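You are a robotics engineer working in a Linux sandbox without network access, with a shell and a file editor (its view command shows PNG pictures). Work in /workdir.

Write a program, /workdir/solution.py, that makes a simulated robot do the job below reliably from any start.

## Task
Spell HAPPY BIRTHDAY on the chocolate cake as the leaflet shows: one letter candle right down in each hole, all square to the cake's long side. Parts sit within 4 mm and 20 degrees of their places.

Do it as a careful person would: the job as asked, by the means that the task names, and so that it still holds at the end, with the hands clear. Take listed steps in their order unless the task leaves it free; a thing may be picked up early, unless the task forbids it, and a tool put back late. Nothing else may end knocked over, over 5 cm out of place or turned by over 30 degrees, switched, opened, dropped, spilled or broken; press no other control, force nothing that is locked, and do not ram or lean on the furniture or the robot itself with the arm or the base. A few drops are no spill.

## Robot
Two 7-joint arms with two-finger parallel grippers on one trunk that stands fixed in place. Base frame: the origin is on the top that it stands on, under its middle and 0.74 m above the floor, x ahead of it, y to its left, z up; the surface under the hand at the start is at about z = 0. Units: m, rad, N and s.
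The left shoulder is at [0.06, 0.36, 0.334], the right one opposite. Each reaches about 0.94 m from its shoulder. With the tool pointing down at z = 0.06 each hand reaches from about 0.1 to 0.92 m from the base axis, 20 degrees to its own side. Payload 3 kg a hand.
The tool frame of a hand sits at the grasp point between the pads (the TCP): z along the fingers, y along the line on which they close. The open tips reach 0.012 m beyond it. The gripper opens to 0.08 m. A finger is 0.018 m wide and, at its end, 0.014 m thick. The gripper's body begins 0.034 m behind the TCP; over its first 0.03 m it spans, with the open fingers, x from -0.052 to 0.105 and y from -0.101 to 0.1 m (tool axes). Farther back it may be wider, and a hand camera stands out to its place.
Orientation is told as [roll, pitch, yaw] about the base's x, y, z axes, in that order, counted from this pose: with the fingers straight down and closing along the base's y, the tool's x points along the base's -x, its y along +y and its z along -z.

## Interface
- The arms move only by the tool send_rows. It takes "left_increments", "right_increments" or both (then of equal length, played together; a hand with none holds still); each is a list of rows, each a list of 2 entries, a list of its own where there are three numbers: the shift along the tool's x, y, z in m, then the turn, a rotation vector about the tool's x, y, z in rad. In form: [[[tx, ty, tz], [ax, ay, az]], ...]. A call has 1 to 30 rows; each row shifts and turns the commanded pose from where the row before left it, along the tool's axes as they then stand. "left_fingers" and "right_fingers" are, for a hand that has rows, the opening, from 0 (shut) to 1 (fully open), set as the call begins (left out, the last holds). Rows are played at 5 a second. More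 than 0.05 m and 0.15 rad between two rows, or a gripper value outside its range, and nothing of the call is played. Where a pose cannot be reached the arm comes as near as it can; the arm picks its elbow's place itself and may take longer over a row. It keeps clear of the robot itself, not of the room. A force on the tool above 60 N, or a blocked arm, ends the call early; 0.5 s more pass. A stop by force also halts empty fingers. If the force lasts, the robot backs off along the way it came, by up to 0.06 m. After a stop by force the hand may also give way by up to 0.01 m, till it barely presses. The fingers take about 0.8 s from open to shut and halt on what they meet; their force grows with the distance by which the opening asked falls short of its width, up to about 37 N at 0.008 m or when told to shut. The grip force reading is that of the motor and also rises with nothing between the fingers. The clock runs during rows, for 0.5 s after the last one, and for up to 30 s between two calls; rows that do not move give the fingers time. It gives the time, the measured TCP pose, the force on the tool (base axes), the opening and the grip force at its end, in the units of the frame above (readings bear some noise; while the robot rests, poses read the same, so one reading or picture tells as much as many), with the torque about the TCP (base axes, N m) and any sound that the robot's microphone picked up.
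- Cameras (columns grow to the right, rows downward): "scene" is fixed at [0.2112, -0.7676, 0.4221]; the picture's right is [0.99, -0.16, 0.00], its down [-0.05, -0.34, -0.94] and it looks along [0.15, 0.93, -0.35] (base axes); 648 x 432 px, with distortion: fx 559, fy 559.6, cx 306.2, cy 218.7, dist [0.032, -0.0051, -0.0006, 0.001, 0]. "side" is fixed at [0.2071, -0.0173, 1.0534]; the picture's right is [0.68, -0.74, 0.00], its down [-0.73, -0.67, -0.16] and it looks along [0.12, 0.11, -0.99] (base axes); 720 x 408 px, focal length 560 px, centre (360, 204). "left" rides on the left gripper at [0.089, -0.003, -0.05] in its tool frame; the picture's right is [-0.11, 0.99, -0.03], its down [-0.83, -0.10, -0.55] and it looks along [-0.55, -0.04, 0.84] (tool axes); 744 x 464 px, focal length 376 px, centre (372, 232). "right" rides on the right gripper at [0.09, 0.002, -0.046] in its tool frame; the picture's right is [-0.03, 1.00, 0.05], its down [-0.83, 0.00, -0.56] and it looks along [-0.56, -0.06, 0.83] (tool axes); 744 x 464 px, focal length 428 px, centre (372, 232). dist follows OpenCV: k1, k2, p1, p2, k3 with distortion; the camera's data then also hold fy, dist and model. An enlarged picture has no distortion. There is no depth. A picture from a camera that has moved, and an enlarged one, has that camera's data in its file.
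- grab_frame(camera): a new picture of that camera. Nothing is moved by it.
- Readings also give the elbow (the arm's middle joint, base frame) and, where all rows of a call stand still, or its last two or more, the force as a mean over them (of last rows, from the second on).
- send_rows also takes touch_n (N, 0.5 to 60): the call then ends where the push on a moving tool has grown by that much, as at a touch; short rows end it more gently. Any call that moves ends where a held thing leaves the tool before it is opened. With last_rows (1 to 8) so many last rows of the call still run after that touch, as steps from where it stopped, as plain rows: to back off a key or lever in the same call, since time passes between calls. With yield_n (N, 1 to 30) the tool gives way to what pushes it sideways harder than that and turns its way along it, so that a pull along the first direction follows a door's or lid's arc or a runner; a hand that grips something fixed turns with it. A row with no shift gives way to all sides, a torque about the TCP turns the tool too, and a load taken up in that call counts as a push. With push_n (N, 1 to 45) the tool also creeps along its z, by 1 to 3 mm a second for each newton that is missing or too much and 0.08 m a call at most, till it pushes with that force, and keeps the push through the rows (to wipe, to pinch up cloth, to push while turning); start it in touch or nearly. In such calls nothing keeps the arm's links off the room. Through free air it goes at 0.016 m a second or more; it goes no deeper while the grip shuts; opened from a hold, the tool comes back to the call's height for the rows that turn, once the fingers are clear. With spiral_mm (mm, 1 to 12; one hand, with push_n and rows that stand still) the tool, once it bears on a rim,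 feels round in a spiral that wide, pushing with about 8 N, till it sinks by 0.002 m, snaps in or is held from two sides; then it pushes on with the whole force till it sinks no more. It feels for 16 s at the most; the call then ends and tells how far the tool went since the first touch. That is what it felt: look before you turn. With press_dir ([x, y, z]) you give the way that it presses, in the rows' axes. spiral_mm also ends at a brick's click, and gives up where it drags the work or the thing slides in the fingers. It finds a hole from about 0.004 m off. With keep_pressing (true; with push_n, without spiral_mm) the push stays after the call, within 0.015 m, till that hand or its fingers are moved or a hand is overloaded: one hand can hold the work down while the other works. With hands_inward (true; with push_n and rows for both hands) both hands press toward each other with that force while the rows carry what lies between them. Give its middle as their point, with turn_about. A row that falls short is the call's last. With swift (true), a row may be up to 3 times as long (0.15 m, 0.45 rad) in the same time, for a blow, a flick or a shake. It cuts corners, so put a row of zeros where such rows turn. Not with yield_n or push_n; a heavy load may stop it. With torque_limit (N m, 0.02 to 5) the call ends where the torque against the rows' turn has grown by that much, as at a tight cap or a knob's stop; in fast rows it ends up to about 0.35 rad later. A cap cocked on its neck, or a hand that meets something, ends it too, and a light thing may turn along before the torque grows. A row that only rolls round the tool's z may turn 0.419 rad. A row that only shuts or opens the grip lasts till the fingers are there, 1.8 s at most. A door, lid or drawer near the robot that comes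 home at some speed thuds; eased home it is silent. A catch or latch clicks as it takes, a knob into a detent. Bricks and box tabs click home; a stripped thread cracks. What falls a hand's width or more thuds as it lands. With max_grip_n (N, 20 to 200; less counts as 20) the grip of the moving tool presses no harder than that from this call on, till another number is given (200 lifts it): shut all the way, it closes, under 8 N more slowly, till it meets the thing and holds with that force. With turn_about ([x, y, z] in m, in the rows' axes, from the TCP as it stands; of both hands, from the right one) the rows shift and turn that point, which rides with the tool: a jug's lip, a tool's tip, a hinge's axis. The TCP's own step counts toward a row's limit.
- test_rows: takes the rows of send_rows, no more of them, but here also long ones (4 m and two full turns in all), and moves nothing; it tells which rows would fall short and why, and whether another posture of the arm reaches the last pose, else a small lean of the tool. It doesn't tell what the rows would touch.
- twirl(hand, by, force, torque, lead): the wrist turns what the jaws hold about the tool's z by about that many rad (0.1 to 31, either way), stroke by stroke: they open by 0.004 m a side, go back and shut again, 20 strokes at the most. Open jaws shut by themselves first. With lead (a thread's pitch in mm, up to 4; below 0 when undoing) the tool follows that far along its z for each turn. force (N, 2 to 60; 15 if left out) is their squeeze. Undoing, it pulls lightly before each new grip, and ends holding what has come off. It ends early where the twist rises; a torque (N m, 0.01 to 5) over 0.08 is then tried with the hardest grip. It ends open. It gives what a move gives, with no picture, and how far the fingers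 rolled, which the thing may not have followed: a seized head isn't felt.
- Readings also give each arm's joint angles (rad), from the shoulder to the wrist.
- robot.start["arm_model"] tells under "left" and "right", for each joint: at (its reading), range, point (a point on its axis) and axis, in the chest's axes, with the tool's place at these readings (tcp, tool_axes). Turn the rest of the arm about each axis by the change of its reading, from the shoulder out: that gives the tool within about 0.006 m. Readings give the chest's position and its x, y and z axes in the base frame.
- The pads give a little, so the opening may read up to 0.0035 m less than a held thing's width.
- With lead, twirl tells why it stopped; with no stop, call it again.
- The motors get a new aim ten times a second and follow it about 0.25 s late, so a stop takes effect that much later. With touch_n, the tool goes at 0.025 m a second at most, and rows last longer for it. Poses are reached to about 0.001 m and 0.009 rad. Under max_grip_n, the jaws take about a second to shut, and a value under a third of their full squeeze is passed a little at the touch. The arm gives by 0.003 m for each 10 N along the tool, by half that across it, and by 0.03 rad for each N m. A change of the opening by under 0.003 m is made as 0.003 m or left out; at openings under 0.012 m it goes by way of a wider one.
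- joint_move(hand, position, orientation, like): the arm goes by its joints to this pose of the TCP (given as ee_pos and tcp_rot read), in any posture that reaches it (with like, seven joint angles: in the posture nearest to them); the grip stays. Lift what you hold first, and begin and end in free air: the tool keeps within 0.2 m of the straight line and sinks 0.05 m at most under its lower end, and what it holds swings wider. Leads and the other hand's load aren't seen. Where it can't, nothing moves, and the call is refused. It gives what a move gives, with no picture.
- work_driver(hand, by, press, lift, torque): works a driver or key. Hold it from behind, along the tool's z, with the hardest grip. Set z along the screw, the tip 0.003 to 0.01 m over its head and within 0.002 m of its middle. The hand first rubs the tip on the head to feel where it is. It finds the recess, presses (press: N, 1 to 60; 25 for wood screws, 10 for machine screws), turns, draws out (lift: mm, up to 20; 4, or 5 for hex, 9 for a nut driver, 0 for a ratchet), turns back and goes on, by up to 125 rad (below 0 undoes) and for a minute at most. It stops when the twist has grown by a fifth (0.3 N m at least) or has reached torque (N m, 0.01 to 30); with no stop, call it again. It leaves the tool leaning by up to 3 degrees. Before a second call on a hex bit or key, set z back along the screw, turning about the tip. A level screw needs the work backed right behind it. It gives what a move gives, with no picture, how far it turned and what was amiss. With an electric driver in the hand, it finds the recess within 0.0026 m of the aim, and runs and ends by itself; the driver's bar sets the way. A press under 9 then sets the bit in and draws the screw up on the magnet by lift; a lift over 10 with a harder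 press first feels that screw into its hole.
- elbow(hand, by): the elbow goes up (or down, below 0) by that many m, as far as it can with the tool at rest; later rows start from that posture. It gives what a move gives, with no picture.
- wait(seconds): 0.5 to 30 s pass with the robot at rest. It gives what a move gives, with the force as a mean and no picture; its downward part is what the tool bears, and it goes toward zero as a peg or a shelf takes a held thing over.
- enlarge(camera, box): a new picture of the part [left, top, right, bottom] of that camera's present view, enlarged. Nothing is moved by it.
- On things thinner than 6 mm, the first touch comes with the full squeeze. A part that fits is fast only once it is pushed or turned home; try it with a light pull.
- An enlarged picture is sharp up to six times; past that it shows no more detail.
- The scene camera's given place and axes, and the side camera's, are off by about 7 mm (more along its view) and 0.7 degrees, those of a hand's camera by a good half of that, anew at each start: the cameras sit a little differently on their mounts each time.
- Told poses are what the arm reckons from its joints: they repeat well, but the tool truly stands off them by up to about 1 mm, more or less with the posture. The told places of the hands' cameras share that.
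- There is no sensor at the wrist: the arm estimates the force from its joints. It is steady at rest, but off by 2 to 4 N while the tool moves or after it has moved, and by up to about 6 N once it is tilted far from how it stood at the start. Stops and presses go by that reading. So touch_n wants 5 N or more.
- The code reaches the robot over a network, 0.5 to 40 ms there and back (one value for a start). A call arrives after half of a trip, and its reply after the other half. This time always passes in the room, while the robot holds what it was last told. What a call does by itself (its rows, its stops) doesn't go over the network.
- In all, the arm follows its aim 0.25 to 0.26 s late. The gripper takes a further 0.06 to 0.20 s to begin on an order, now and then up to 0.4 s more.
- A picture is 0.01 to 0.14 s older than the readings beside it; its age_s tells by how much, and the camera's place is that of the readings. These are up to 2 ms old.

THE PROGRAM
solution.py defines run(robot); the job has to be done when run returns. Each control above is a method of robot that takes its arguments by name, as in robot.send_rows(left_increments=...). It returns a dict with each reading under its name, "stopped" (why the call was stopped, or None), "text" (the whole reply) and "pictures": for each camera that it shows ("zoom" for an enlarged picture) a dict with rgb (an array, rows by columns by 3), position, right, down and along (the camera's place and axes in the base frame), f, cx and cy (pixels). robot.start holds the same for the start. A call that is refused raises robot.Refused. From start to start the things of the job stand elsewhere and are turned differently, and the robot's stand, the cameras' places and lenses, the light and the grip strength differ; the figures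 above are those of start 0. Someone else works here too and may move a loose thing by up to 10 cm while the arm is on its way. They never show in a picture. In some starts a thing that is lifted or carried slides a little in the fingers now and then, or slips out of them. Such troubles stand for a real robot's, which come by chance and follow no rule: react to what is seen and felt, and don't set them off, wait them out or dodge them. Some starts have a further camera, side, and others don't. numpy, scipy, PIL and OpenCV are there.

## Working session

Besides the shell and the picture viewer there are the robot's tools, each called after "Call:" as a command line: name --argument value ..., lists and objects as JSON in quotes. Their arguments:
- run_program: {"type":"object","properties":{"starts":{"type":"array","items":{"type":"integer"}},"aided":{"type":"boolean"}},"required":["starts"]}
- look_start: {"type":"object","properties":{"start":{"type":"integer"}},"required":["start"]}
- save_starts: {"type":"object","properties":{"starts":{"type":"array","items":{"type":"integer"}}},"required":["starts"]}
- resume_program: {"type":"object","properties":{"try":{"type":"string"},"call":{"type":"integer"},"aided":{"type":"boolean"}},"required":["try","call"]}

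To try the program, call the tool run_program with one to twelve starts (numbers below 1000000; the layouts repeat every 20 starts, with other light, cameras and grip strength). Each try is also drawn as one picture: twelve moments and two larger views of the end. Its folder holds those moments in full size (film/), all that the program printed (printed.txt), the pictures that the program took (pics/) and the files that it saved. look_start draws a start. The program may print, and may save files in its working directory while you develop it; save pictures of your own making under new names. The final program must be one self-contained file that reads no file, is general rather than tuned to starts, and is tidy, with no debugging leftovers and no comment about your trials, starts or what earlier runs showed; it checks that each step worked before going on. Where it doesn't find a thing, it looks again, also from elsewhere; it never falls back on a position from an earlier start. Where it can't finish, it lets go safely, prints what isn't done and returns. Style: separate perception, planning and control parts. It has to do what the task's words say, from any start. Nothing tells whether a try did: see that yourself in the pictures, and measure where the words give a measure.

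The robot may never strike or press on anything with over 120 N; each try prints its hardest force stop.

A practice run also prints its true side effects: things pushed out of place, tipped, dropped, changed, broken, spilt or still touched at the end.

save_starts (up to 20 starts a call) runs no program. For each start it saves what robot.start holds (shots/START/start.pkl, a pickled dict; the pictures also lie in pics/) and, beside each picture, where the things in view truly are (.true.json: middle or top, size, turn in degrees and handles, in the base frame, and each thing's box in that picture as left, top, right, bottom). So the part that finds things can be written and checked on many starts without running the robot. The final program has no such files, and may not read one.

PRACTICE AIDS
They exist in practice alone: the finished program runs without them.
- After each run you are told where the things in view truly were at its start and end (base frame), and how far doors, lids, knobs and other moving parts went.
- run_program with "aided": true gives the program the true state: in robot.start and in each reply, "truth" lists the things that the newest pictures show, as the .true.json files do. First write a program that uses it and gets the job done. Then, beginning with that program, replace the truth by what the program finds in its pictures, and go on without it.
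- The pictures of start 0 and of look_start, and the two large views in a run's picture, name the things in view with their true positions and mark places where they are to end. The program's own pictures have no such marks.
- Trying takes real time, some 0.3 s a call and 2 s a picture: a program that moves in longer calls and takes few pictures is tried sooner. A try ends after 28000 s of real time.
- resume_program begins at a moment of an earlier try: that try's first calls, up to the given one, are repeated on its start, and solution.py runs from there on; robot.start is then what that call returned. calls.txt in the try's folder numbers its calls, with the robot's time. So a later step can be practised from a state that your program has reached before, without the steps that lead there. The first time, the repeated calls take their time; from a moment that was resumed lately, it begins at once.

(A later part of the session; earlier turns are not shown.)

```bash
cd /workdir && cat src/c1_pic.py src/c2_cake.py src/c4_stand.py
```

```text
# ======================================================================================
# Perception: pictures
# ======================================================================================

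@dataclass
class Picture:
    rgb: np.ndarray
    camera: Pose
    f: float
    centre: np.ndarray
    hand: str = ""
    blinds: list = field(default_factory=list)      # boxes around the parts of the robot in view
    cast: tuple = (0.0, 0.0)                        # the shift of its colours

    def remounted(self, shift):
        return replace(self, camera=self.camera @ shift)

    def project(self, points):
        local = self.camera.local(points)
        return self.centre + self.f * local[..., :2] / np.maximum(local[..., 2:], 1e-4)

    def rays(self, pixels):
        flat = (np.asarray(pixels, float) - self.centre) / self.f
        return unit(np.concatenate([flat, np.ones_like(flat[..., :1])], -1) @ self.camera.R.T)

    def on_level(self, pixels, height):
        rays = self.rays(pixels)
        return self.camera.p + rays * (height - self.camera.p[2]) / np.minimum(rays[..., 2:], -1e-3)

    def pixel_size(self, point):
        return max(self.camera.local(point)[2], 0.01) / self.f

    def shows(self, points, border=2):
        pixels = self.project(points)
        inside = ((pixels > border) & (pixels < np.array(self.rgb.shape[1::-1]) - 1 - border)).all(axis=-1)
        return inside & ~hidden(self.camera.p, points, self.blinds)

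    def sees(self, points, covers):
        return self.shows(points) & ~hidden(self.camera.p, points, covers)

    def sample(self, image, points):
        """The image's values where a two-dimensional array of points appears."""
        return resample(image, self.project(points))


def resample(image, pixels):
    pixels = np.clip(pixels, -1e4, 1e4).astype(np.float32)
    return cv2.remap(image, pixels[..., 0], pixels[..., 1], cv2.INTER_LINEAR, borderMode=cv2.BORDER_REPLICATE)


def told_camera(shot):
    axes = np.c_[shot["right"], shot["down"], shot["along"]]
    return Pose(shot["position"], Rotation.from_matrix(axes).as_matrix())


def level_grid(centre, reach, step):
    """Points on a level square around the centre; columns run along x, rows along y."""
    ticks = np.arange(-round(reach / step), round(reach / step) + 1) * step
    return np.stack([*np.meshgrid(ticks, ticks), np.zeros((len(ticks), len(ticks)))], -1) + centre


def blurred(image, sigma):
    image = image.astype(np.float32)
    return cv2.GaussianBlur(image, (0, 0), sigma) if sigma > 0.3 else image


def peaks(score, least, spacing):
    """Local maxima as (row, column), the highest first."""
    top = cv2.dilate(score, np.ones((spacing, spacing), np.uint8))
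    found = np.argwhere((score >= top) & (score > least))
    return found[np.argsort(-score[tuple(found.T)])]


# ======================================================================================
# Perception: the cake, the cameras' mounts and the leaflet
# ======================================================================================

def find_marks(picture, centre, reach, profile, least):
    """Pixels of the middles of round marks, level with the centre, whose brightness by radius is profile."""
    size = picture.pixel_size(centre)
    step = np.clip(0.6 * size, 0.4 * MM, 0.8 * MM)
    grid = level_grid(centre, reach, step)
    top = picture.sample(blurred(picture.rgb[..., 1], 0.5 * step / size), grid)
    mark = np.interp(np.linalg.norm(level_grid(np.zeros(3), 7.6 * MM, step), axis=-1), *profile)
    score = cv2.matchTemplate(blurred(top, 1), blurred(mark, np.hypot(1, 0.7 * size / step)), cv2.TM_CCOEFF_NORMED)
    found = []
    for row, column in peaks(score[1:-1, 1:-1], least, 15)[:60] + 1:
        near = score[row - 1:row + 2, column - 1:column + 2]
        offset = [0.5 * (a - c) / min(a - 2 * b + c, -1e-6) for a, b, c in (near[1], near[:, 1])]
        point = grid[row + len(mark) // 2, column + len(mark) // 2] + step * np.clip([*offset, 0], -1, 1)
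        if picture.shows(point + RING_RIM).all():
            found.append(picture.project(point))
    return np.reshape(found, (-1, 2))


def find_rings(picture, centre, reach, scale):
    """Pixels of the middles of the rings round the cake's empty holes."""
    radii = np.repeat([RING_INNER, RING_OUTER], 2) * scale + np.tile([-0.2, 0.2], 2) * MM
    return find_marks(picture, centre, reach, (radii, [-0.25, 1, 1, 0]), 0.8)


def match_rings(picture, cake, numbers, centre, reach, tolerance):
    """Pixels of the rings that lie near one of these holes, and the numbers of their holes."""
    pixels = find_rings(picture, centre, reach, cake.scale)
    gaps = np.linalg.norm(picture.on_level(pixels, cake.pose.p[2])[:, None] - cake.holes[numbers], axis=2)
    near = gaps.min(1) < tolerance
    return pixels[near], np.array(numbers)[gaps.argmin(1)[near]]


def find_cake(picture, centre, scales, empty):
    """The cake that best explains the rings and the piped border in a picture, with a score up to 2."""
    step, reach = MM, 0.32
    rings = picture.on_level(find_rings(picture, centre, reach, np.mean(scales)), centre[2])
    if not len(rings):
        return 0.0, None
    grid = level_grid(centre, reach, step)
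    light = np.where(picture.shows(grid), np.log(blurred(picture.sample(picture.rgb[..., 1], grid), 1.5) + 8), np.nan)

    def flat(points):
        return points[..., 0] + 1j * points[..., 1]

    def light_at(places):
        cells = np.rint((places - flat(grid[0, 0])) / step)
        return light[cells.imag.astype(int).clip(0, len(grid) - 1), cells.real.astype(int).clip(0, len(grid) - 1)]

    holes, rings = flat(HOLES[empty]), flat(rings)
    headings = np.outer(scales, np.exp(1j * np.radians(np.arange(360)))).ravel()
    best = (0.0, None)
    for ring, hole in product(rings[:5], holes):
        origins = ring - headings * hole
        gaps = np.abs((origins[:, None] + headings[:, None] * holes)[..., None] - rings).min(2)
        score = np.exp(-0.5 * (gaps / (3 * MM)) ** 2).mean(1)
        border, inside = (light_at(origins[:, None] + headings[:, None] * flat(line)) for line in (BORDER, INSIDE_BORDER))
        score += np.nan_to_num(np.tanh((border - inside) / 0.5)).mean(1)
        k = score.argmax()
        if score[k] > best[0]:
            pose = Pose([origins[k].real, origins[k].imag, centre[2]], turn(Z * np.angle(headings[k])))
            best = (score[k], Cake(pose, abs(headings[k])))
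    return best


def adjust_cake(pictures, cake, empty, tolerance, calibrate):
    """Fits the cake to the rings. Calibrating also fits its height, its scale and a shift of each camera on its mount."""
    seen = [(picture, *match_rings(picture, cake, empty, cake.pose.p, 0.14, tolerance)) for picture in pictures]
    spread = np.r_[0.02, 0.02, 0.02, np.r_[0.02, 0.1, np.tile([0.005] * 3 + [0.01] * 3, 2)] * calibrate]

    def unpack(x):
        x = x * spread
        moved = Cake(cake.pose.nudged([x[0], x[1], x[3], 0, 0, x[2]]), cake.scale + x[4])
        return moved, {hand: Pose().nudged(twist) for hand, twist in zip(HANDS, x[5:].reshape(2, 6))}

    def errors(x):
        moved, shifts = unpack(x)
        gaps = np.concatenate([(picture.remounted(shifts[picture.hand]).project(moved.holes[numbers]) - pixels).ravel()
                               * picture.pixel_size(cake.pose.p) / (0.5 * MM) for picture, pixels, numbers in seen])
        return np.r_[gaps / (1 + (gaps / 4) ** 2) ** 0.25, x]

    return unpack(least_squares(errors, np.zeros(len(spread))).x)


def registration(picture, points, pixels, target):
    """The shift of the picture's camera that makes the points fall on the pixels, best of all near the target."""
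    spread = 0.05 * MM + 0.003 * np.linalg.norm(points - target, axis=1, keepdims=True)

    def errors(twist):
        gaps = (picture.remounted(Pose().nudged(twist)).project(points) - pixels) * picture.pixel_size(target)
        return np.r_[(gaps / spread).ravel(), twist[:3] / MM, twist[3:] / 0.003]

    return Pose().nudged(least_squares(errors, np.zeros(6), x_scale=MM).x)


def stereo_points(pictures):
    """Points in space from the features that pairs of pictures share."""
    sift, matcher = cv2.SIFT_create(2500, contrastThreshold=0.02), cv2.BFMatcher()
    features = []
    for picture in pictures:
        keys, descriptors = sift.detectAndCompute(cv2.cvtColor(picture.rgb, cv2.COLOR_RGB2GRAY), None)
        if len(keys) > 10:
            features.append((picture.camera.p, picture.rays([key.pt for key in keys]), descriptors))
    points = [np.zeros((0, 3))]
    for (eye_a, rays_a, marks_a), (eye_b, rays_b, marks_b) in combinations(features, 2):
        pairs = [(m.queryIdx, m.trainIdx) for m, n in matcher.knnMatch(marks_a, marks_b, 2) if m.distance < 0.75 * n.distance]
        a, b = (rays[index] for rays, index in zip((rays_a, rays_b), np.reshape(pairs, (-1, 2)).astype(int).T))
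        cosine, along_a, along_b = np.sum(a * b, 1), a @ (eye_b - eye_a), b @ (eye_a - eye_b)
        spread = np.maximum(1 - cosine ** 2, 1e-9)
        on_a = eye_a + a * ((along_a + cosine * along_b) / spread)[:, None]
        on_b = eye_b + b * ((along_b + cosine * along_a) / spread)[:, None]
        points.append(((on_a + on_b) / 2)[(np.linalg.norm(on_a - on_b, axis=1) < 5 * MM) & (spread > 0.02)])
    return np.vstack(points)


def find_leaflet(points, cake):
    """A box round the leaflet, a leaning sheet that stands on the table; None if it isn't among the points."""
    heights = points[:, 2] - cake.table_height
    points = points[(heights > 0.03) & (heights < 0.32) & (cake.box().distance(points) > 0.02)]
    high = points[points[:, 2] > cake.pose.p[2] + 0.02]
    if len(high) < 30:
        return None
    triples = high[np.random.default_rng(0).integers(len(high), size=(300, 3))]
    normals = unit(np.cross(triples[:, 1] - triples[:, 0], triples[:, 2] - triples[:, 0]))
    near = np.abs(normals @ points.T - np.sum(normals * triples[:, 0], 1, keepdims=True)) < 4 * MM
    sheet = points[near[(near.sum(1) * (np.abs(np.abs(normals[:, 2]) - 0.55) < 0.3)).argmax()]]
    if len(sheet) < 60:
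        return None
    normal = np.linalg.svd(sheet - sheet.mean(0), full_matrices=False)[2][2]
    normal *= np.sign(normal[2])
    across = unit(np.cross(Z, normal))
    upward = np.cross(normal, across)
    foot = sheet.mean(0) - upward * (sheet.mean(0)[2] - cake.table_height) / upward[2]
    frame = Pose(foot, np.c_[across, upward, normal])
    left, right = np.percentile(frame.local(sheet)[:, 0], [0.5, 99.5])
    width, length = LEAFLET_SIZE
    return Box.between(frame, [min(left, right - width), 0, -0.02], [max(right, left + width), length, 2 * MM])


# ======================================================================================
# Perception: the stands and the candles in them
# ======================================================================================

def tints_at(pictures, points, covers, sigma):
    """For each picture the tints at a two-dimensional array of points; NaN where it doesn't show them."""
    tints = []
    for picture in pictures:
        image = blurred(picture.rgb, min(sigma / picture.pixel_size(points.mean(axis=(0, 1))), 8))
        seen = picture.sees(points, covers)
        tints.append(np.where(seen[..., None], chroma(picture.sample(image, points)) - picture.cast, np.nan))
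    return np.array(tints)


def mean_seen(values):
    return np.nansum(values, axis=0) / np.maximum(np.isfinite(values).sum(axis=0), 1)


def typical_tint(tints):
    tints = tints.reshape(-1, 2)
    return np.median(tints[np.isfinite(tints[:, 0])], axis=0)


def chocolate_tint(pictures, cake):
    return typical_tint(tints_at(pictures, cake.pose(level_grid(np.zeros(3), 0.06, 4 * MM)), [], MM))


def find_stands(pictures, cake, covers):
    """Boxes round the wooden stands, and the tint of their wood."""
    step, height = 3 * MM, STAND_HEIGHT * cake.scale
    grid = level_grid(np.array([*WORK_CENTRE[:2], cake.table_height + height]), 0.63, step)[:, 100:-80]
    tints = tints_at(pictures, grid, covers, 2 * MM)
    along, aside = tints @ unit(WOOD), tints @ unit([-WOOD[1], WOOD[0]])
    wooden = np.where(np.isfinite(along), (along > 0.17) & (np.abs(aside) < 0.04 + 0.35 * along), np.nan)
    mask = cv2.morphologyEx((mean_seen(wooden) > 0.7).astype(np.uint8), cv2.MORPH_OPEN, np.ones((3, 3), np.uint8))
    stands, tops = [], np.zeros_like(mask)
    for outline in cv2.findContours(mask, cv2.RETR_EXTERNAL, cv2.CHAIN_APPROX_NONE)[0]:
        middle, size, angle = cv2.minAreaRect(outline)
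        if 0.01 < cv2.contourArea(outline) * step ** 2 < 0.12 and min(size) * step > 0.11:
            pose = Pose(grid[0, 0] + np.array([*middle, 0]) * step - height / 2 * Z, turn(Z * np.radians(angle)))
            stands.append(Box(pose, np.array([*np.add(size, 1) * step, height]) / 2))
            cv2.drawContours(tops, [outline], 0, 1, -1)
    return stands, typical_tint(tints[:, tops > 0]) if stands else np.array(WOOD)


def find_spots(pictures, stand, scale, wood, covers):
    """Where something stands out of the stand: (place of its tip, its colour) for the likeliest spots."""
    step = 1.5 * MM
    tip_height = stand.half[2] - STAND_DEPTH * scale
    rise = (SPIKE_LENGTH + LETTER_HEIGHT / 2) * scale * Z
    tips = stand.pose(level_grid(tip_height * Z, stand.half[:2].max(), step))
    tints = tints_at(pictures, tips + rise, covers, 0.7 * MM)
    seen = np.isfinite(tints[..., 0])
    within = (np.abs(stand.pose.local(tips))[..., :2] < stand.half[:2] - 8 * MM).all(axis=-1) & (seen.sum(0) > 1)
    woodiness = np.clip(tints @ wood / (wood @ wood), 0, 1)
    colourful = np.tanh(np.linalg.norm(tints - woodiness[..., None] * wood, axis=-1) / 0.25) ** 2
    white = np.exp(-np.sum(tints ** 2, axis=-1) / (0.3 * wood @ wood))
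    spots = []
    for layers, most in ((colourful, 9), (white, 4)):
        smooth = np.array([blurred(np.nan_to_num(layer), 3 * MM / step) for layer in layers])
        score = np.exp(mean_seen(np.where(seen, np.log(smooth + 0.01), np.nan))) * seen.any(0)
        for row, column in peaks((blurred(score, 2) - blurred(score, 10)) * within, 0.1, 21)[:most]:
            near = np.linalg.norm(tips - tips[row, column], axis=-1) < 9 * MM
            values, weights = tints[:, near][seen[:, near]], layers[:, near][seen[:, near]]
            spots.append((tips[row, column], typical_tint(values[weights > 0.6 * np.percentile(weights, 85)])))
    return spots


def read_spots(sightings, letters, colours, scale, backgrounds, covers):
    """Tells by colour and shape which of the letters stands at which spot. A sighting is (tip, colour, pictures)."""
    merit = np.zeros((len(sightings), len(letters)))
    candles = {}
    for row, (tip, colour, pictures) in enumerate(sightings):
        mismatch = {letter: colour_distance(colour, colours[letter]) for letter in colours}
        for letter in set(letters) & set(sorted(mismatch, key=mismatch.get)[:3]):
            if mismatch[letter] < min(mismatch.values()) + 0.4:
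                candle = Candle(Shape(letter, scale), Pose(tip), colour)
                fit, reverse = locate_standing(candle, pictures, backgrounds, covers)
                doubt = letter not in SYMMETRIC and fit.support < reverse.support + 0.04
                candles[row, letter] = None if doubt or fit.support < 0.4 else replace(candle, pose=fit.pose)
                merit[row, np.array(list(letters)) == letter] = max(fit.support - 0.5 * mismatch[letter], 0)
    chosen = [candles.get((row, letters[column])) for row, column in zip(*linear_sum_assignment(-merit))]
    return [candle for candle in chosen if candle]
```

```bash
cd /workdir && cat src/c3_candle.py; cat tmp/devtail.py tmp/ld.py tmp/ed.py
```

```text
# ======================================================================================
# Perception: the pose of a candle
# ======================================================================================

def chroma(rgb):
    level = np.log(rgb + 8.0)
    return level[..., [0, 2]] - level[..., 1:2]


def colour_distance(tints, colour):
    """Distance from a colour, which may appear paler or deeper."""
    colour = np.asarray(colour, np.float32)
    depth = np.clip(tints @ colour / max(colour @ colour, 1e-6), 0.8, 1.35)
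    return np.linalg.norm(tints - depth[..., None] * colour, axis=-1)


def colour_cast(rgb, backgrounds):
    """The shift of all colours in a picture, judged by the backgrounds that it shows."""
    tints = chroma(cv2.resize(rgb, None, fx=0.15, fy=0.15, interpolation=cv2.INTER_AREA)).reshape(-1, 2)
    offsets = (tints[:, None] - np.array(backgrounds)).reshape(-1, 2)
    cast = np.zeros(2)
    for radius in (0.18, 0.14, 0.1):
        near = offsets[np.linalg.norm(offsets - cast, axis=1) < radius]
        if len(near) > 0.05 * len(tints):
            cast = np.median(near, axis=0).clip(-0.14, 0.14)
    return cast


def likeness(tints, colour, rivals):
    """From 0 to 1: how much nearer the tints are to the colour than to any of its rivals."""
    other = np.min([colour_distance(tints, rival) for rival in rivals], axis=0)
    return 0.5 + 0.5 * np.tanh((np.minimum(other, 0.6) - colour_distance(tints, colour)) / 0.07)


@dataclass
class Fit:
    pose: Pose
    support: float          # the share of the letter's outline that the pictures bear out
    spike_support: list     # the same for the spike's point, picture by picture


class CandleView:
    """One picture's evidence on one candle, redrawn as if the camera were aimed at it."""

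    STEP = 0.5 * MM

    def __init__(self, picture, candle, backgrounds, covers, reach):
        self.picture, self.shape, self.colour, self.covers = picture, candle.shape, candle.colour, covers
        self.rivals = backgrounds + [colour for letter, colour in COLOURS.items()
                                     if letter != candle.letter and np.linalg.norm(colour - candle.colour) > 0.25]
        self.not_white = backgrounds + [colour for colour in COLOURS.values() if colour != GREY]
        self.eye = picture.camera.p
        self.grain = max(picture.pixel_size(candle.middle), 0.12 * MM)
        self.image = blurred(picture.rgb, 0.7 * self.grain / picture.pixel_size(candle.middle))
        distance = np.linalg.norm(candle.middle - self.eye)
        self.margin = int(reach / self.STEP) + 1
        half = self.margin + int(28 * MM / self.STEP)
        aimed = Pose(self.eye, swing(picture.camera.R[:, 2], candle.middle - self.eye) @ picture.camera.R)
        self.closeup = Picture(np.zeros((2 * half + 1,) * 2), aimed, distance / self.STEP, np.array([half, half]))
        plane = self.eye + distance * self.closeup.rays(np.indices(self.closeup.rgb.shape)[::-1].transpose(1, 2, 0))
        vote = 2 * likeness(chroma(picture.sample(self.image, plane)) - picture.cast, self.colour, self.rivals) - 1
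        self.vote = (vote * picture.sees(plane, covers)).astype(np.float32)

    def silhouette(self, pose):
        mask = np.zeros(self.vote.shape, np.uint8)
        for piece in np.rint(16 * self.closeup.project(pose(self.shape.pieces)).clip(-500, 1500)).astype(np.int32):
            cv2.fillConvexPoly(mask, cv2.convexHull(piece), 1, shift=4)
        return mask

    def agreement(self, pose, shifts):
        """How well the letter's silhouette matches the colours, for each shift of the pose."""
        inner = slice(self.margin, -self.margin)
        mask = self.silhouette(pose)[inner, inner]
        band = cv2.dilate(mask, np.ones((11, 11), np.uint8)) - mask
        stencil = mask / max(mask.sum(), 1) - band / max(band.sum(), 1)
        score = cv2.matchTemplate(self.vote, stencil.astype(np.float32) / 2, cv2.TM_CCORR)
        middle = pose(self.shape.middle)
        offsets = self.closeup.project(middle + shifts) - self.closeup.project(middle) + self.margin
        columns, rows = np.rint(offsets).astype(int).clip(0, 2 * self.margin).T
        return score[rows, columns]

    def edges(self, pose, span, spike):
        """Outline points, their outward directions, how far out the picture's edge lies, and how clear it is."""
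        eye = pose.local(self.eye)
        points, normals = self.shape.spike_edges(eye) if spike else self.shape.letter_edges(eye)
        points, normals = pose(points), normals @ pose.R.T
        beside = self.closeup.sample(self.silhouette(pose).astype(np.float32), (points + (not spike) * MM * normals)[None])[0]
        seen = (beside < 0.3) & self.picture.sees(points, self.covers)
        points, normals = points[seen], normals[seen]
        if not seen.any():
            return points, normals, np.zeros(0), np.zeros(0)
        step = self.grain / 2
        side = max(3, int(0.7 * MM / step))
        ticks = np.arange(-int(span / step) - side - 2, int(span / step) + side + 3) * step
        strips = self.picture.sample(self.image, points[:, None] + ticks[:, None] * normals[:, None])
        tints = chroma(strips) - self.picture.cast
        like = likeness(tints, GREY, self.not_white) if spike else likeness(tints, self.colour, self.rivals)
        inside, outside = like[:, :-2 * side], like[:, 2 * side:]
        before, after = strips[:, side - 2:-side - 2], strips[:, side + 2:len(ticks) - side + 2]
        contrast = np.linalg.norm(before - after, axis=2) / (strips.mean(axis=(1, 2))[:, None] + 20)
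        if spike:
            plausible = (0.4 + 0.6 * inside) * np.where((before - after).sum(2) > 0, 1, 0.6)
        else:
            plausible = inside * (1 - (0.5 if self.shape.letter == "D" else 0.9) * outside)
        ticks = ticks[side:-side]
        ridge = np.pad((contrast[:, 1:-1] >= contrast[:, :-2]) & (contrast[:, 1:-1] > contrast[:, 2:]), ((0, 0), (1, 1)))
        clarity = ridge * plausible * contrast / (contrast + 0.25)
        best = (clarity * np.exp(-0.5 * (ticks / span) ** 2)).argmax(1).clip(1, len(ticks) - 2)
        rows = np.arange(len(best))
        a, b, c = (contrast[rows, best + k] for k in (-1, 0, 1))
        offsets = ticks[best] + step * np.clip(0.5 * (a - c) / np.minimum(a - 2 * b + c, -1e-6), -1, 1)
        return points, normals, offsets, np.minimum(clarity[rows, best] / 0.2, 1)


def search_candle(views, poses, shifts):
    """Each pose at its best shift, with its score."""
    found = []
    for pose in poses:
        score = np.mean([view.agreement(pose, shifts) for view in views], axis=0)
        found.append((score.max(), pose.shifted(shifts[score.argmax()])))
    return sorted(found, key=first, reverse=True)


def refine_candle(views, pose, expected, spread, spike_weight=0.0):
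    """Fits the outline to the edges. Spread: how far it may lie from the expected pose, along and about its axes."""
    shape = views[0].shape
    parts = [(False, 1.0)] + [(True, spike_weight)] * (spike_weight > 0)
    for span in np.array([3, 2.5, 2, 1.5, 1.2, 1, 0.8, 0.8]) * MM:
        middle = pose(shape.middle)
        rows, offsets, weights, tolerances = [], [], [], []
        for view, (spike, weight) in product(views, parts):
            points, normals, offset, clarity = view.edges(pose, max(span, 2 * view.grain), spike)
            rows.append(np.c_[normals @ pose.R, np.cross(points - middle, normals) @ pose.R])
            offsets.append(offset)
            weights.append(weight * clarity / (0.6 * MM + view.grain) ** 2)
            tolerances.append(np.full(len(offset), max(span / 4, 0.6 * view.grain)))
        rows, offsets, weights, tolerances = map(np.concatenate, (rows, offsets, weights, tolerances))
        pull = np.r_[(expected(shape.middle) - middle) @ pose.R, rotvec_of(pose.R.T @ expected.R)]
        stiffness = 1 / np.square(spread)
        step = np.zeros(6)
        for slack in (3, 2, 1, 1):
            trust = weights / (1 + ((offsets - rows @ step) / (slack * tolerances)) ** 2)
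            step = np.linalg.solve(rows.T * trust @ rows + np.diag(stiffness), rows.T * trust @ offsets + stiffness * pull)
        R = pose.R @ turn(step[3:])
        pose = Pose(middle + pose.R @ step[:3] - R @ shape.middle, R)

    def borne_out(view, spike):
        points, _, offset, clarity = view.edges(pose, max(1.5 * MM, 3 * view.grain), spike)
        share = clarity * np.exp(-0.5 * (offset / max(0.35 * MM, 0.8 * view.grain)) ** 2)
        return share[pose.local(points)[:, 2] < 3 * POINT_LENGTH] if spike else share

    outline = np.concatenate([borne_out(view, False) for view in views])
    points = [borne_out(view, True) for view in views if spike_weight]
    return Fit(pose, outline.sum() / max(len(outline), 30), [share.sum() / max(len(share), 24) for share in points])


def shift_grid(reach, step):
    return np.array(list(product(*[np.arange(-round(r / step), round(r / step) + 1) * step for r in reach])))


STANDING_SPREAD = (0.01, 0.01, 0.002, 0.04, 0.04, 0.5)


def locate_standing(candle, pictures, backgrounds, covers, reach=8 * MM):
    """Fits an upright candle of unknown heading; gives the fits for its two ways round, the better first."""
    views = [CandleView(picture, candle, backgrounds, covers, reach) for picture in pictures]
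    poses = [Pose(candle.pose.p, turn(Z * np.radians(angle))) for angle in range(0, 360, 15)]
    found = search_candle(views, poses, shift_grid((reach, reach, 0), MM))
    best = found[0][1]
    reverse = next(pose for _, pose in found if pose.R[:, 0] @ best.R[:, 0] < -0.5)
    fits = [refine_candle(views, pose, pose, STANDING_SPREAD) for pose in (best, reverse)]
    return sorted(fits, key=lambda fit: -fit.support)


def relocate(candle, pictures, backgrounds, covers, reach, headings, spread):
    """Fits a candle that is within reach (along x, y, z) and these turns about the vertical of its pose."""
    views = [CandleView(picture, candle, backgrounds, covers, max(reach)) for picture in pictures]
    poses = [candle.turned(candle.pose.R[2] * np.radians(angle)) for angle in headings]
    pose = search_candle(views, poses, shift_grid(reach, MM))[0][1]
    return refine_candle(views, pose, pose, spread)


def confirm_place(candle, picture, backgrounds, covers):
    """Fits a candle that is about to be taken, at its known height."""
    vertical = np.abs(candle.pose.R[2]) > 0.7
    spread = np.r_[np.where(vertical, 0.0003, 0.005), np.where(vertical, 0.1, 0.005)]
    return relocate(candle, [picture], backgrounds, covers, (5 * MM, 5 * MM, 0), (0,), spread)


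def locate_seated(candle, pictures, backgrounds, covers):
    """Fits a candle that was set in a hole, where it may have stuck or turned."""
    spread = (0.003, 0.003, 0.01, 0.04, 0.04, 0.5)
    near, far = (relocate(candle, pictures, backgrounds, covers, np.array([3, 3, height]) * MM, headings, spread)
                 for height, headings in ((2, (0,)), (12, range(-40, 41, 10))))
    return far if far.support > near.support + 0.05 else near


def spike_evidence(picture, near):
    """A map of thin, pale things, and the picture's pixels per cell of it."""
    shrink = max(1.0, 0.5 * MM / picture.pixel_size(near))
    pale = cv2.resize(picture.rgb.min(axis=2), None, fx=1 / shrink, fy=1 / shrink, interpolation=cv2.INTER_AREA)
    pale = blurred(pale, 1)
    ground = cv2.morphologyEx(pale, cv2.MORPH_OPEN, cv2.getStructuringElement(cv2.MORPH_ELLIPSE, (13, 13)))
    return blurred(np.tanh((pale - ground) / (pale + 10) / 0.25), 1), shrink


def pivoted(pose, tool, angle):
    """The pose of a held candle after it has pivoted on the pads."""
    return tool @ Pose(R=turn(angle * Y)) @ tool.inv() @ pose


def search_spike(pictures, poses, shifts):
    """The shifted pose whose spike lies best on something thin and pale, and ends where that ends."""
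    heights = np.r_[-5, -3.5, -2, 2:13:2, 15:28:3] * MM
    weights = np.r_[[-1.2] * 3, [1] * 6, [0.6] * 5] / 9
    evidence = [spike_evidence(picture, poses[len(poses) // 2].p) for picture in pictures]
    found = []
    for pose in poses:
        points = shifts[:, None] + pose(heights[:, None] * Z)
        score = sum(resample(thin, (picture.project(points) + 0.5) / shrink - 0.5) @ weights
                    for picture, (thin, shrink) in zip(pictures, evidence)) - 5 * np.linalg.norm(shifts, axis=1)
        found.append((score.max(), pose.shifted(shifts[score.argmax()])))
    return max(found, key=first)[1]


def locate_held(candle, tool, pictures, backgrounds, covers, slide, pivot):
    """Fits a candle in the fingers. It may have slid on the pads (sideways, up or down), and pivoted, by this much."""
    closing = np.abs(tool.R[:, 1] @ candle.pose.R) > 0.7
    shifts = shift_grid(np.where(closing, MM, [slide[0], *slide]), MM) @ candle.pose.R.T
    poses = [pivoted(candle.pose, tool, angle) for angle in np.arange(-pivot, pivot + 0.01, 0.02)]
    views = [CandleView(picture, candle, backgrounds, covers, max(slide) + 4 * MM) for picture in pictures]
    starts = (candle.pose, search_spike(pictures, poses, shifts), search_candle(views, poses[::5], shifts)[0][1])
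    spread = np.r_[np.where(closing, 0.002, 0.005), np.where(closing, np.clip(pivot, 0.03, 0.2), 0.03)]
    fits = [refine_candle(views, start, start, spread, spike_weight=2) for start in starts]
    return max(fits, key=lambda fit: fit.support + sum(fit.spike_support))


def is_pinned_down(fit, pictures):
    """Whether two views that cross each other both bear out the spike's point."""
    views = [(support, picture.camera.p - fit.pose.p) for support, picture in zip(fit.spike_support, pictures) if support > 0.4]
    return fit.support > 0.5 and any(a[0] + b[0] > 1.15 and angle_between(a[1], b[1]) > 0.45 for a, b in combinations(views, 2))


def has_keeled_over(candle, tool, picture):
    """Whether a held candle has pivoted far on the pads, as it does when its spike is pressed on the icing."""
    thin, shrink = spike_evidence(picture, candle.pose.p)
    angles = np.arange(-0.81, 0.82, 0.03)
    shanks = np.array([pivoted(candle.pose, tool, angle)(np.outer(np.arange(10, 28, 2), MM * Z)) for angle in angles])
    score = np.percentile(resample(thin, (picture.project(shanks) + 0.5) / shrink - 0.5), 30, axis=1)
    return score[np.abs(angles) > 0.3].max() > score[np.abs(angles) < 0.2].max() + 0.45




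import time, pickle, traceback, functools
np.set_printoptions(suppress=True, linewidth=200, precision=3)
LOG=open('log.txt','w'); T0=time.time(); JOB=[None]; TRUTH={}; NCALL=[0]; NDUMP=[0]
def log(*a): print('%4d %5.0f %4.0f/%4.0f'%(NCALL[0],JOB[0].rig.reading['t'] if JOB[0] else 0,time.process_time(),time.time()-T0),*a,file=LOG,flush=True)
class Spy:
    def __init__(s,r): s._r=r; s.start=r.start; s.Refused=r.Refused
    def __getattr__(s,n):
        f=getattr(s._r,n)
        def g(**k):
            NCALL[0]+=1; r=f(**k); j=JOB[0]
            if r.get('truth'): TRUTH['now']=r['truth']
            snd=[l for l in r.get('text','').split('\n') if 'sound' in l or 'heard' in l]
            if snd or r.get('stopped'): log('   !!',n,r.get('stopped'),snd)
            if n=='joint_move':
                dq=np.abs(np.subtract(r[k['hand']+'_joint angles'],k['like'])).max()
                if dq>0.3: log('   stray',k['hand'],np.array(k['like']),r[k['hand']+'_joint angles'])
            if j and j.load and n in('send_rows','joint_move'):
                h=j.load.hand
                if k.get('hand')==h or h+'_increments' in k:
                    T=Pose(r[h+'_ee_pos'],Rotation.from_euler('xyz',r[h+'_tcp_rot']).as_matrix()@TOOL_DOWN)
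                    ts=[t for t in r.get('truth',[]) if t['name'][:8]=='letter '+j.load.candle.letter.lower() and np.linalg.norm(t['centre']-T.p)<0.05]
                    if VERBOSE or 'touch_n' in k: log('     ',n[:5],T.p,r[h+'_width'],r[h+'_ft_force'],[((T.local(t['centre'])*1000).round(1),t['tilt']) for t in ts])
            return r
        return g
def truth_err(c,pose):
    m=pose(Z*c.shape.length/2); ts=[t for t in TRUTH.get('now',[]) if t['name'][:8]=='letter '+c.letter.lower()]
    if not ts: return ''
    t=min(ts,key=lambda t:np.linalg.norm(t['centre']-m)); return f"true err {((m-t['centre'])*1000).round(1)} tilt {t['tilt']} yaw {t['yaw']}"
def freeze(x):
    if isinstance(x,np.ndarray) and x.ndim==3 and x.dtype==np.uint8: return ('@jpg',cv2.imencode('.jpg',x,[cv2.IMWRITE_JPEG_QUALITY,97,cv2.IMWRITE_JPEG_SAMPLING_FACTOR,cv2.IMWRITE_JPEG_SAMPLING_FACTOR_444])[1])
    if isinstance(x,Shape): return ('@shape',x.letter,x.scale)
    if isinstance(x,(list,tuple)): return type(x)(freeze(v) for v in x)
    if isinstance(x,dict): return {k:freeze(v) for k,v in x.items()}
    if type(x).__name__ in('Pose','Box','Picture','Candle','Cake','Scene','Load','Fit','Descent','Placing'): return ('@obj',type(x).__name__,freeze(x.__dict__))
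    return x
def dump(name,args):
    f=f'd{NCALL[0]:04d}_{name}.pkl'; pickle.dump(freeze(args),open(f,'wb')); return f
def wrap(owner,name,after):
    f=owner[name] if isinstance(owner,dict) else getattr(owner,name)
    @functools.wraps(f)
    def g(*a,**k):
        r=f(*a,**k); after(r,*a); return r
    if isinstance(owner,dict): owner[name]=g
    else: setattr(owner,name,g)
def fitlog(name):
    def after(r,c,*a):
        o=c.pose.inv()@r.pose
        log(' ',name,c.letter,'sup %.2f'%r.support,np.round(r.spike_support,2),'tip',(o.p*1000).round(1),'mid',((o(c.shape.middle)-c.shape.middle)*1000).round(1),'rot',np.degrees(rotvec_of(o.R)).round(1),truth_err(c,r.pose)); dump(name,(c,*a))
    return after
G=globals()
wrap(G,'confirm_place',fitlog('confirm')); wrap(G,'locate_seated',fitlog('seated')); wrap(G,'locate_held',fitlog('locate_held'))
wrap(G,'find_cake',lambda r,*a:log('  find_cake %.2f'%r[0],r[1] and r[1].pose.p))
wrap(G,'adjust_cake',lambda r,*a:log('  cake',r[0].pose.p*1000,np.degrees(rotvec_of(r[0].pose.R))[2].round(1),round(r[0].scale,4),[(s.p*1000).round(1) for s in r[1].values()]))
wrap(G,'find_leaflet',lambda r,*a:log('  leaflet',r and (r.pose.p,r.half)))
wrap(G,'find_stands',lambda r,*a:(log('  stands',[(b.pose.p,b.half) for b in r[0]],r[1]),dump('find_stands',a)))
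wrap(G,'read_spots',lambda r,*a:(log('  candles',len(r),'of',len(a[1]),' '.join(f'{c.letter}{(c.pose.p[:2]*1000).round()}' for c in r)),dump('read_spots',([(t,c,[id(p) for p in P]) for t,c,P in a[0]],{id(p):p for s in a[0] for p in s[2]},*a[1:],JOB[0].scene))))
wrap(Planner,'picking',lambda r,p,hole:log('PICK',hole,GREETING[hole],r.hand,r.candle.pose.p,'w %.0f'%(r.width*1000),'tilt',np.degrees(angle_between(r.held.R[:,2],-Z)).round(),round(r.source.cost,2),r.source.posture))
wrap(Planner,'watch_posture',lambda r,p,load,pl,*a:log('  hole',pl.hole,pl.own_view,'top',pl.posture,'watch',r,(p.rig.chain[OTHER[load.hand]].pose(r)(p.eyes.mount(OTHER[load.hand]).p)-pl.hover.p)@p.scene.cake.pose.R))
wrap(Job,'look_at_hole',lambda r,j,h,*a:log('    rings',h,r[1],'of',r[2],(j.trim[h].p*1000).round(1),(rotvec_of(j.trim[h].R)*1000).round(1)))
wrap(G,'has_keeled_over',lambda r,*a:r and dump('keel',a))
wrap(Planner,'views_around',lambda r,p,h,t,*a:log('  views',[(h,(p.rig.chain[h].pose(q)(p.eyes.mount(h).p)-t).round(2)) for h,q in r]))
_init=Setback.__init__
def _sb(s,*a): _init(s,*a); log('SETBACK',type(s).__name__,*a,[JOB[0].rig.joints(h) for h in HANDS]); dump('setback',(JOB[0].scene,JOB[0].load,JOB[0].eyes.correction,{k:v for k,v in JOB[0].rig.reading.items() if k!='pictures'},LAST[-2:]))
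Setback.__init__=_sb
LAST=[]
wrap(Eyes,'look',lambda r,*a:(LAST.append(r),len(LAST)>2 and LAST.pop(0)))
VERBOSE=True
def run(robot):
    JOB[0]=Job(Spy(robot))
    try: JOB[0].run()
    except Exception: log(traceback.format_exc()); raise
    finally: dump('end',JOB[0].scene); log('END')
import pickle,glob,cv2,numpy as np,sys,time
sys.path.insert(0,'/workdir/tmp')
from kin0 import things,start
np.set_printoptions(suppress=True,linewidth=170,precision=4)
def load(path):
    L=pickle.load(open(path+'/log.pkl','rb'))
    for e in L: e['pic']['rgb']=cv2.imdecode(e['pic']['rgb'],1)
    return L
SETS={0:'/workdir/runs/005_start0',**{i:f'/workdir/runs/006_start{i}' for i in(4,7,8,9,10,12,16,18)}}
def mont(ims,cols,sc=1,out='/workdir/tmp/m.png'):
    h,w=ims[0].shape[:2]
    ims=[cv2.resize(i if i.ndim==3 else np.dstack([i]*3),(int(w*sc),int(h*sc)),interpolation=cv2.INTER_AREA) for i in ims]
    while len(ims)%cols: ims.append(ims[0]*0)
    cv2.imwrite(out,np.vstack([np.hstack(ims[r:r+cols]) for r in range(0,len(ims),cols)])[...,::-1])
def src(*fs):
    for f in fs: exec(compile(open(glob.glob(f'/workdir/src/{f}*.py')[0]).read(),f,'exec'),globals())
def toolof(e,h=None):
    r=e['reading'];h=h or e['hand']
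    return Pose(r[h+'_ee_pos'],Rotation.from_euler('xyz',r[h+'_tcp_rot']).as_matrix()@TOOL_DOWN)
def picof(e,fix=None):
    p=e['pic']; c=told_camera(p)
    return Picture(p['rgb'],c@fix if fix else c,p['f'],np.array([p['cx'],p['cy']])-0.5,e['hand'])
def overlay(pic,cand,pose=None,covers=(),size=200,reach=0.03,spike=False,at=None):
    pose=pose or cand.pose; c=replace(cand,pose=pose)
    v=CandleView(pic,c,[WOOD,CHOCOLATE] if 'PAL' not in globals() else PAL,list(covers),0.003)
    u=pic.project(c.middle if at is None else at); k=size/(2*reach/pic.pixel_size(c.middle))
    M=np.array([[-k,0,size/2+k*u[0]],[0,-k,size/2+k*u[1]]]); im=cv2.warpAffine(pic.rgb,M,(size,size))
    for sp in [False]+[True]*spike:
        P,N,o,w=v.edges(pose,0.0015,sp)
        for q,oo,ww in zip(pic.project(P)@M[:,:2].T+M[:,2],o,w):
            cv2.circle(im,tuple(np.rint(q).astype(int).tolist()),0 if size<300 else 1,(0,255,0) if ww>0.5 and abs(oo)<max(0.0005,v.grain) else (255,255,255) if ww>0.5 else (0,0,255),-1)
    return im
def srcall():
    for f in sorted(glob.glob('/workdir/src/*.py')): exec(compile(open(f).read(),f,'exec'),globals())
_SH={}
def thaw(x):
    if isinstance(x,tuple) and len(x) and isinstance(x[0],str):
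        if x[0]=='@jpg': return cv2.imdecode(x[1],1)
        if x[0]=='@shape':
            if x[1:] not in _SH: _SH[x[1:]]=Shape(*x[1:])
            return _SH[x[1:]]
        if x[0]=='@obj':
            o=object.__new__(globals()[x[1]]); o.__dict__.update(thaw(x[2])); return o
    if isinstance(x,(list,tuple)): return type(x)(thaw(v) for v in x)
    if isinstance(x,dict): return {k:thaw(v) for k,v in x.items()}
    return x
def D(pat): return thaw(pickle.load(open(sorted(glob.glob('/workdir/runs/'+pat+'*'))[0],'rb')))
class FakeRobot:
    class Refused(Exception): pass
    def __init__(s,i): s.start=start(i)
def world(pat,i):
    "planner in the state of a setback dump"
    scene,ld,corr,reading,pics=D(pat); rig=Rig(FakeRobot(i)); eyes=Eyes(rig); eyes.correction=corr; rig.reading=reading
    return Planner(rig,eyes,scene),ld,pics
import os; os.chdir('/workdir')
def sub(p,a,b,n=1):
    s=open(p).read(); assert a in s,(p,a); open(p,'w').write(s.replace(a,b,n))
def between(p,a,b,new):
    s=open(p).read(); i=s.index(a); j=s.index(b,i) if b else len(s); open(p,'w').write(s[:i]+new+s[j:])
```

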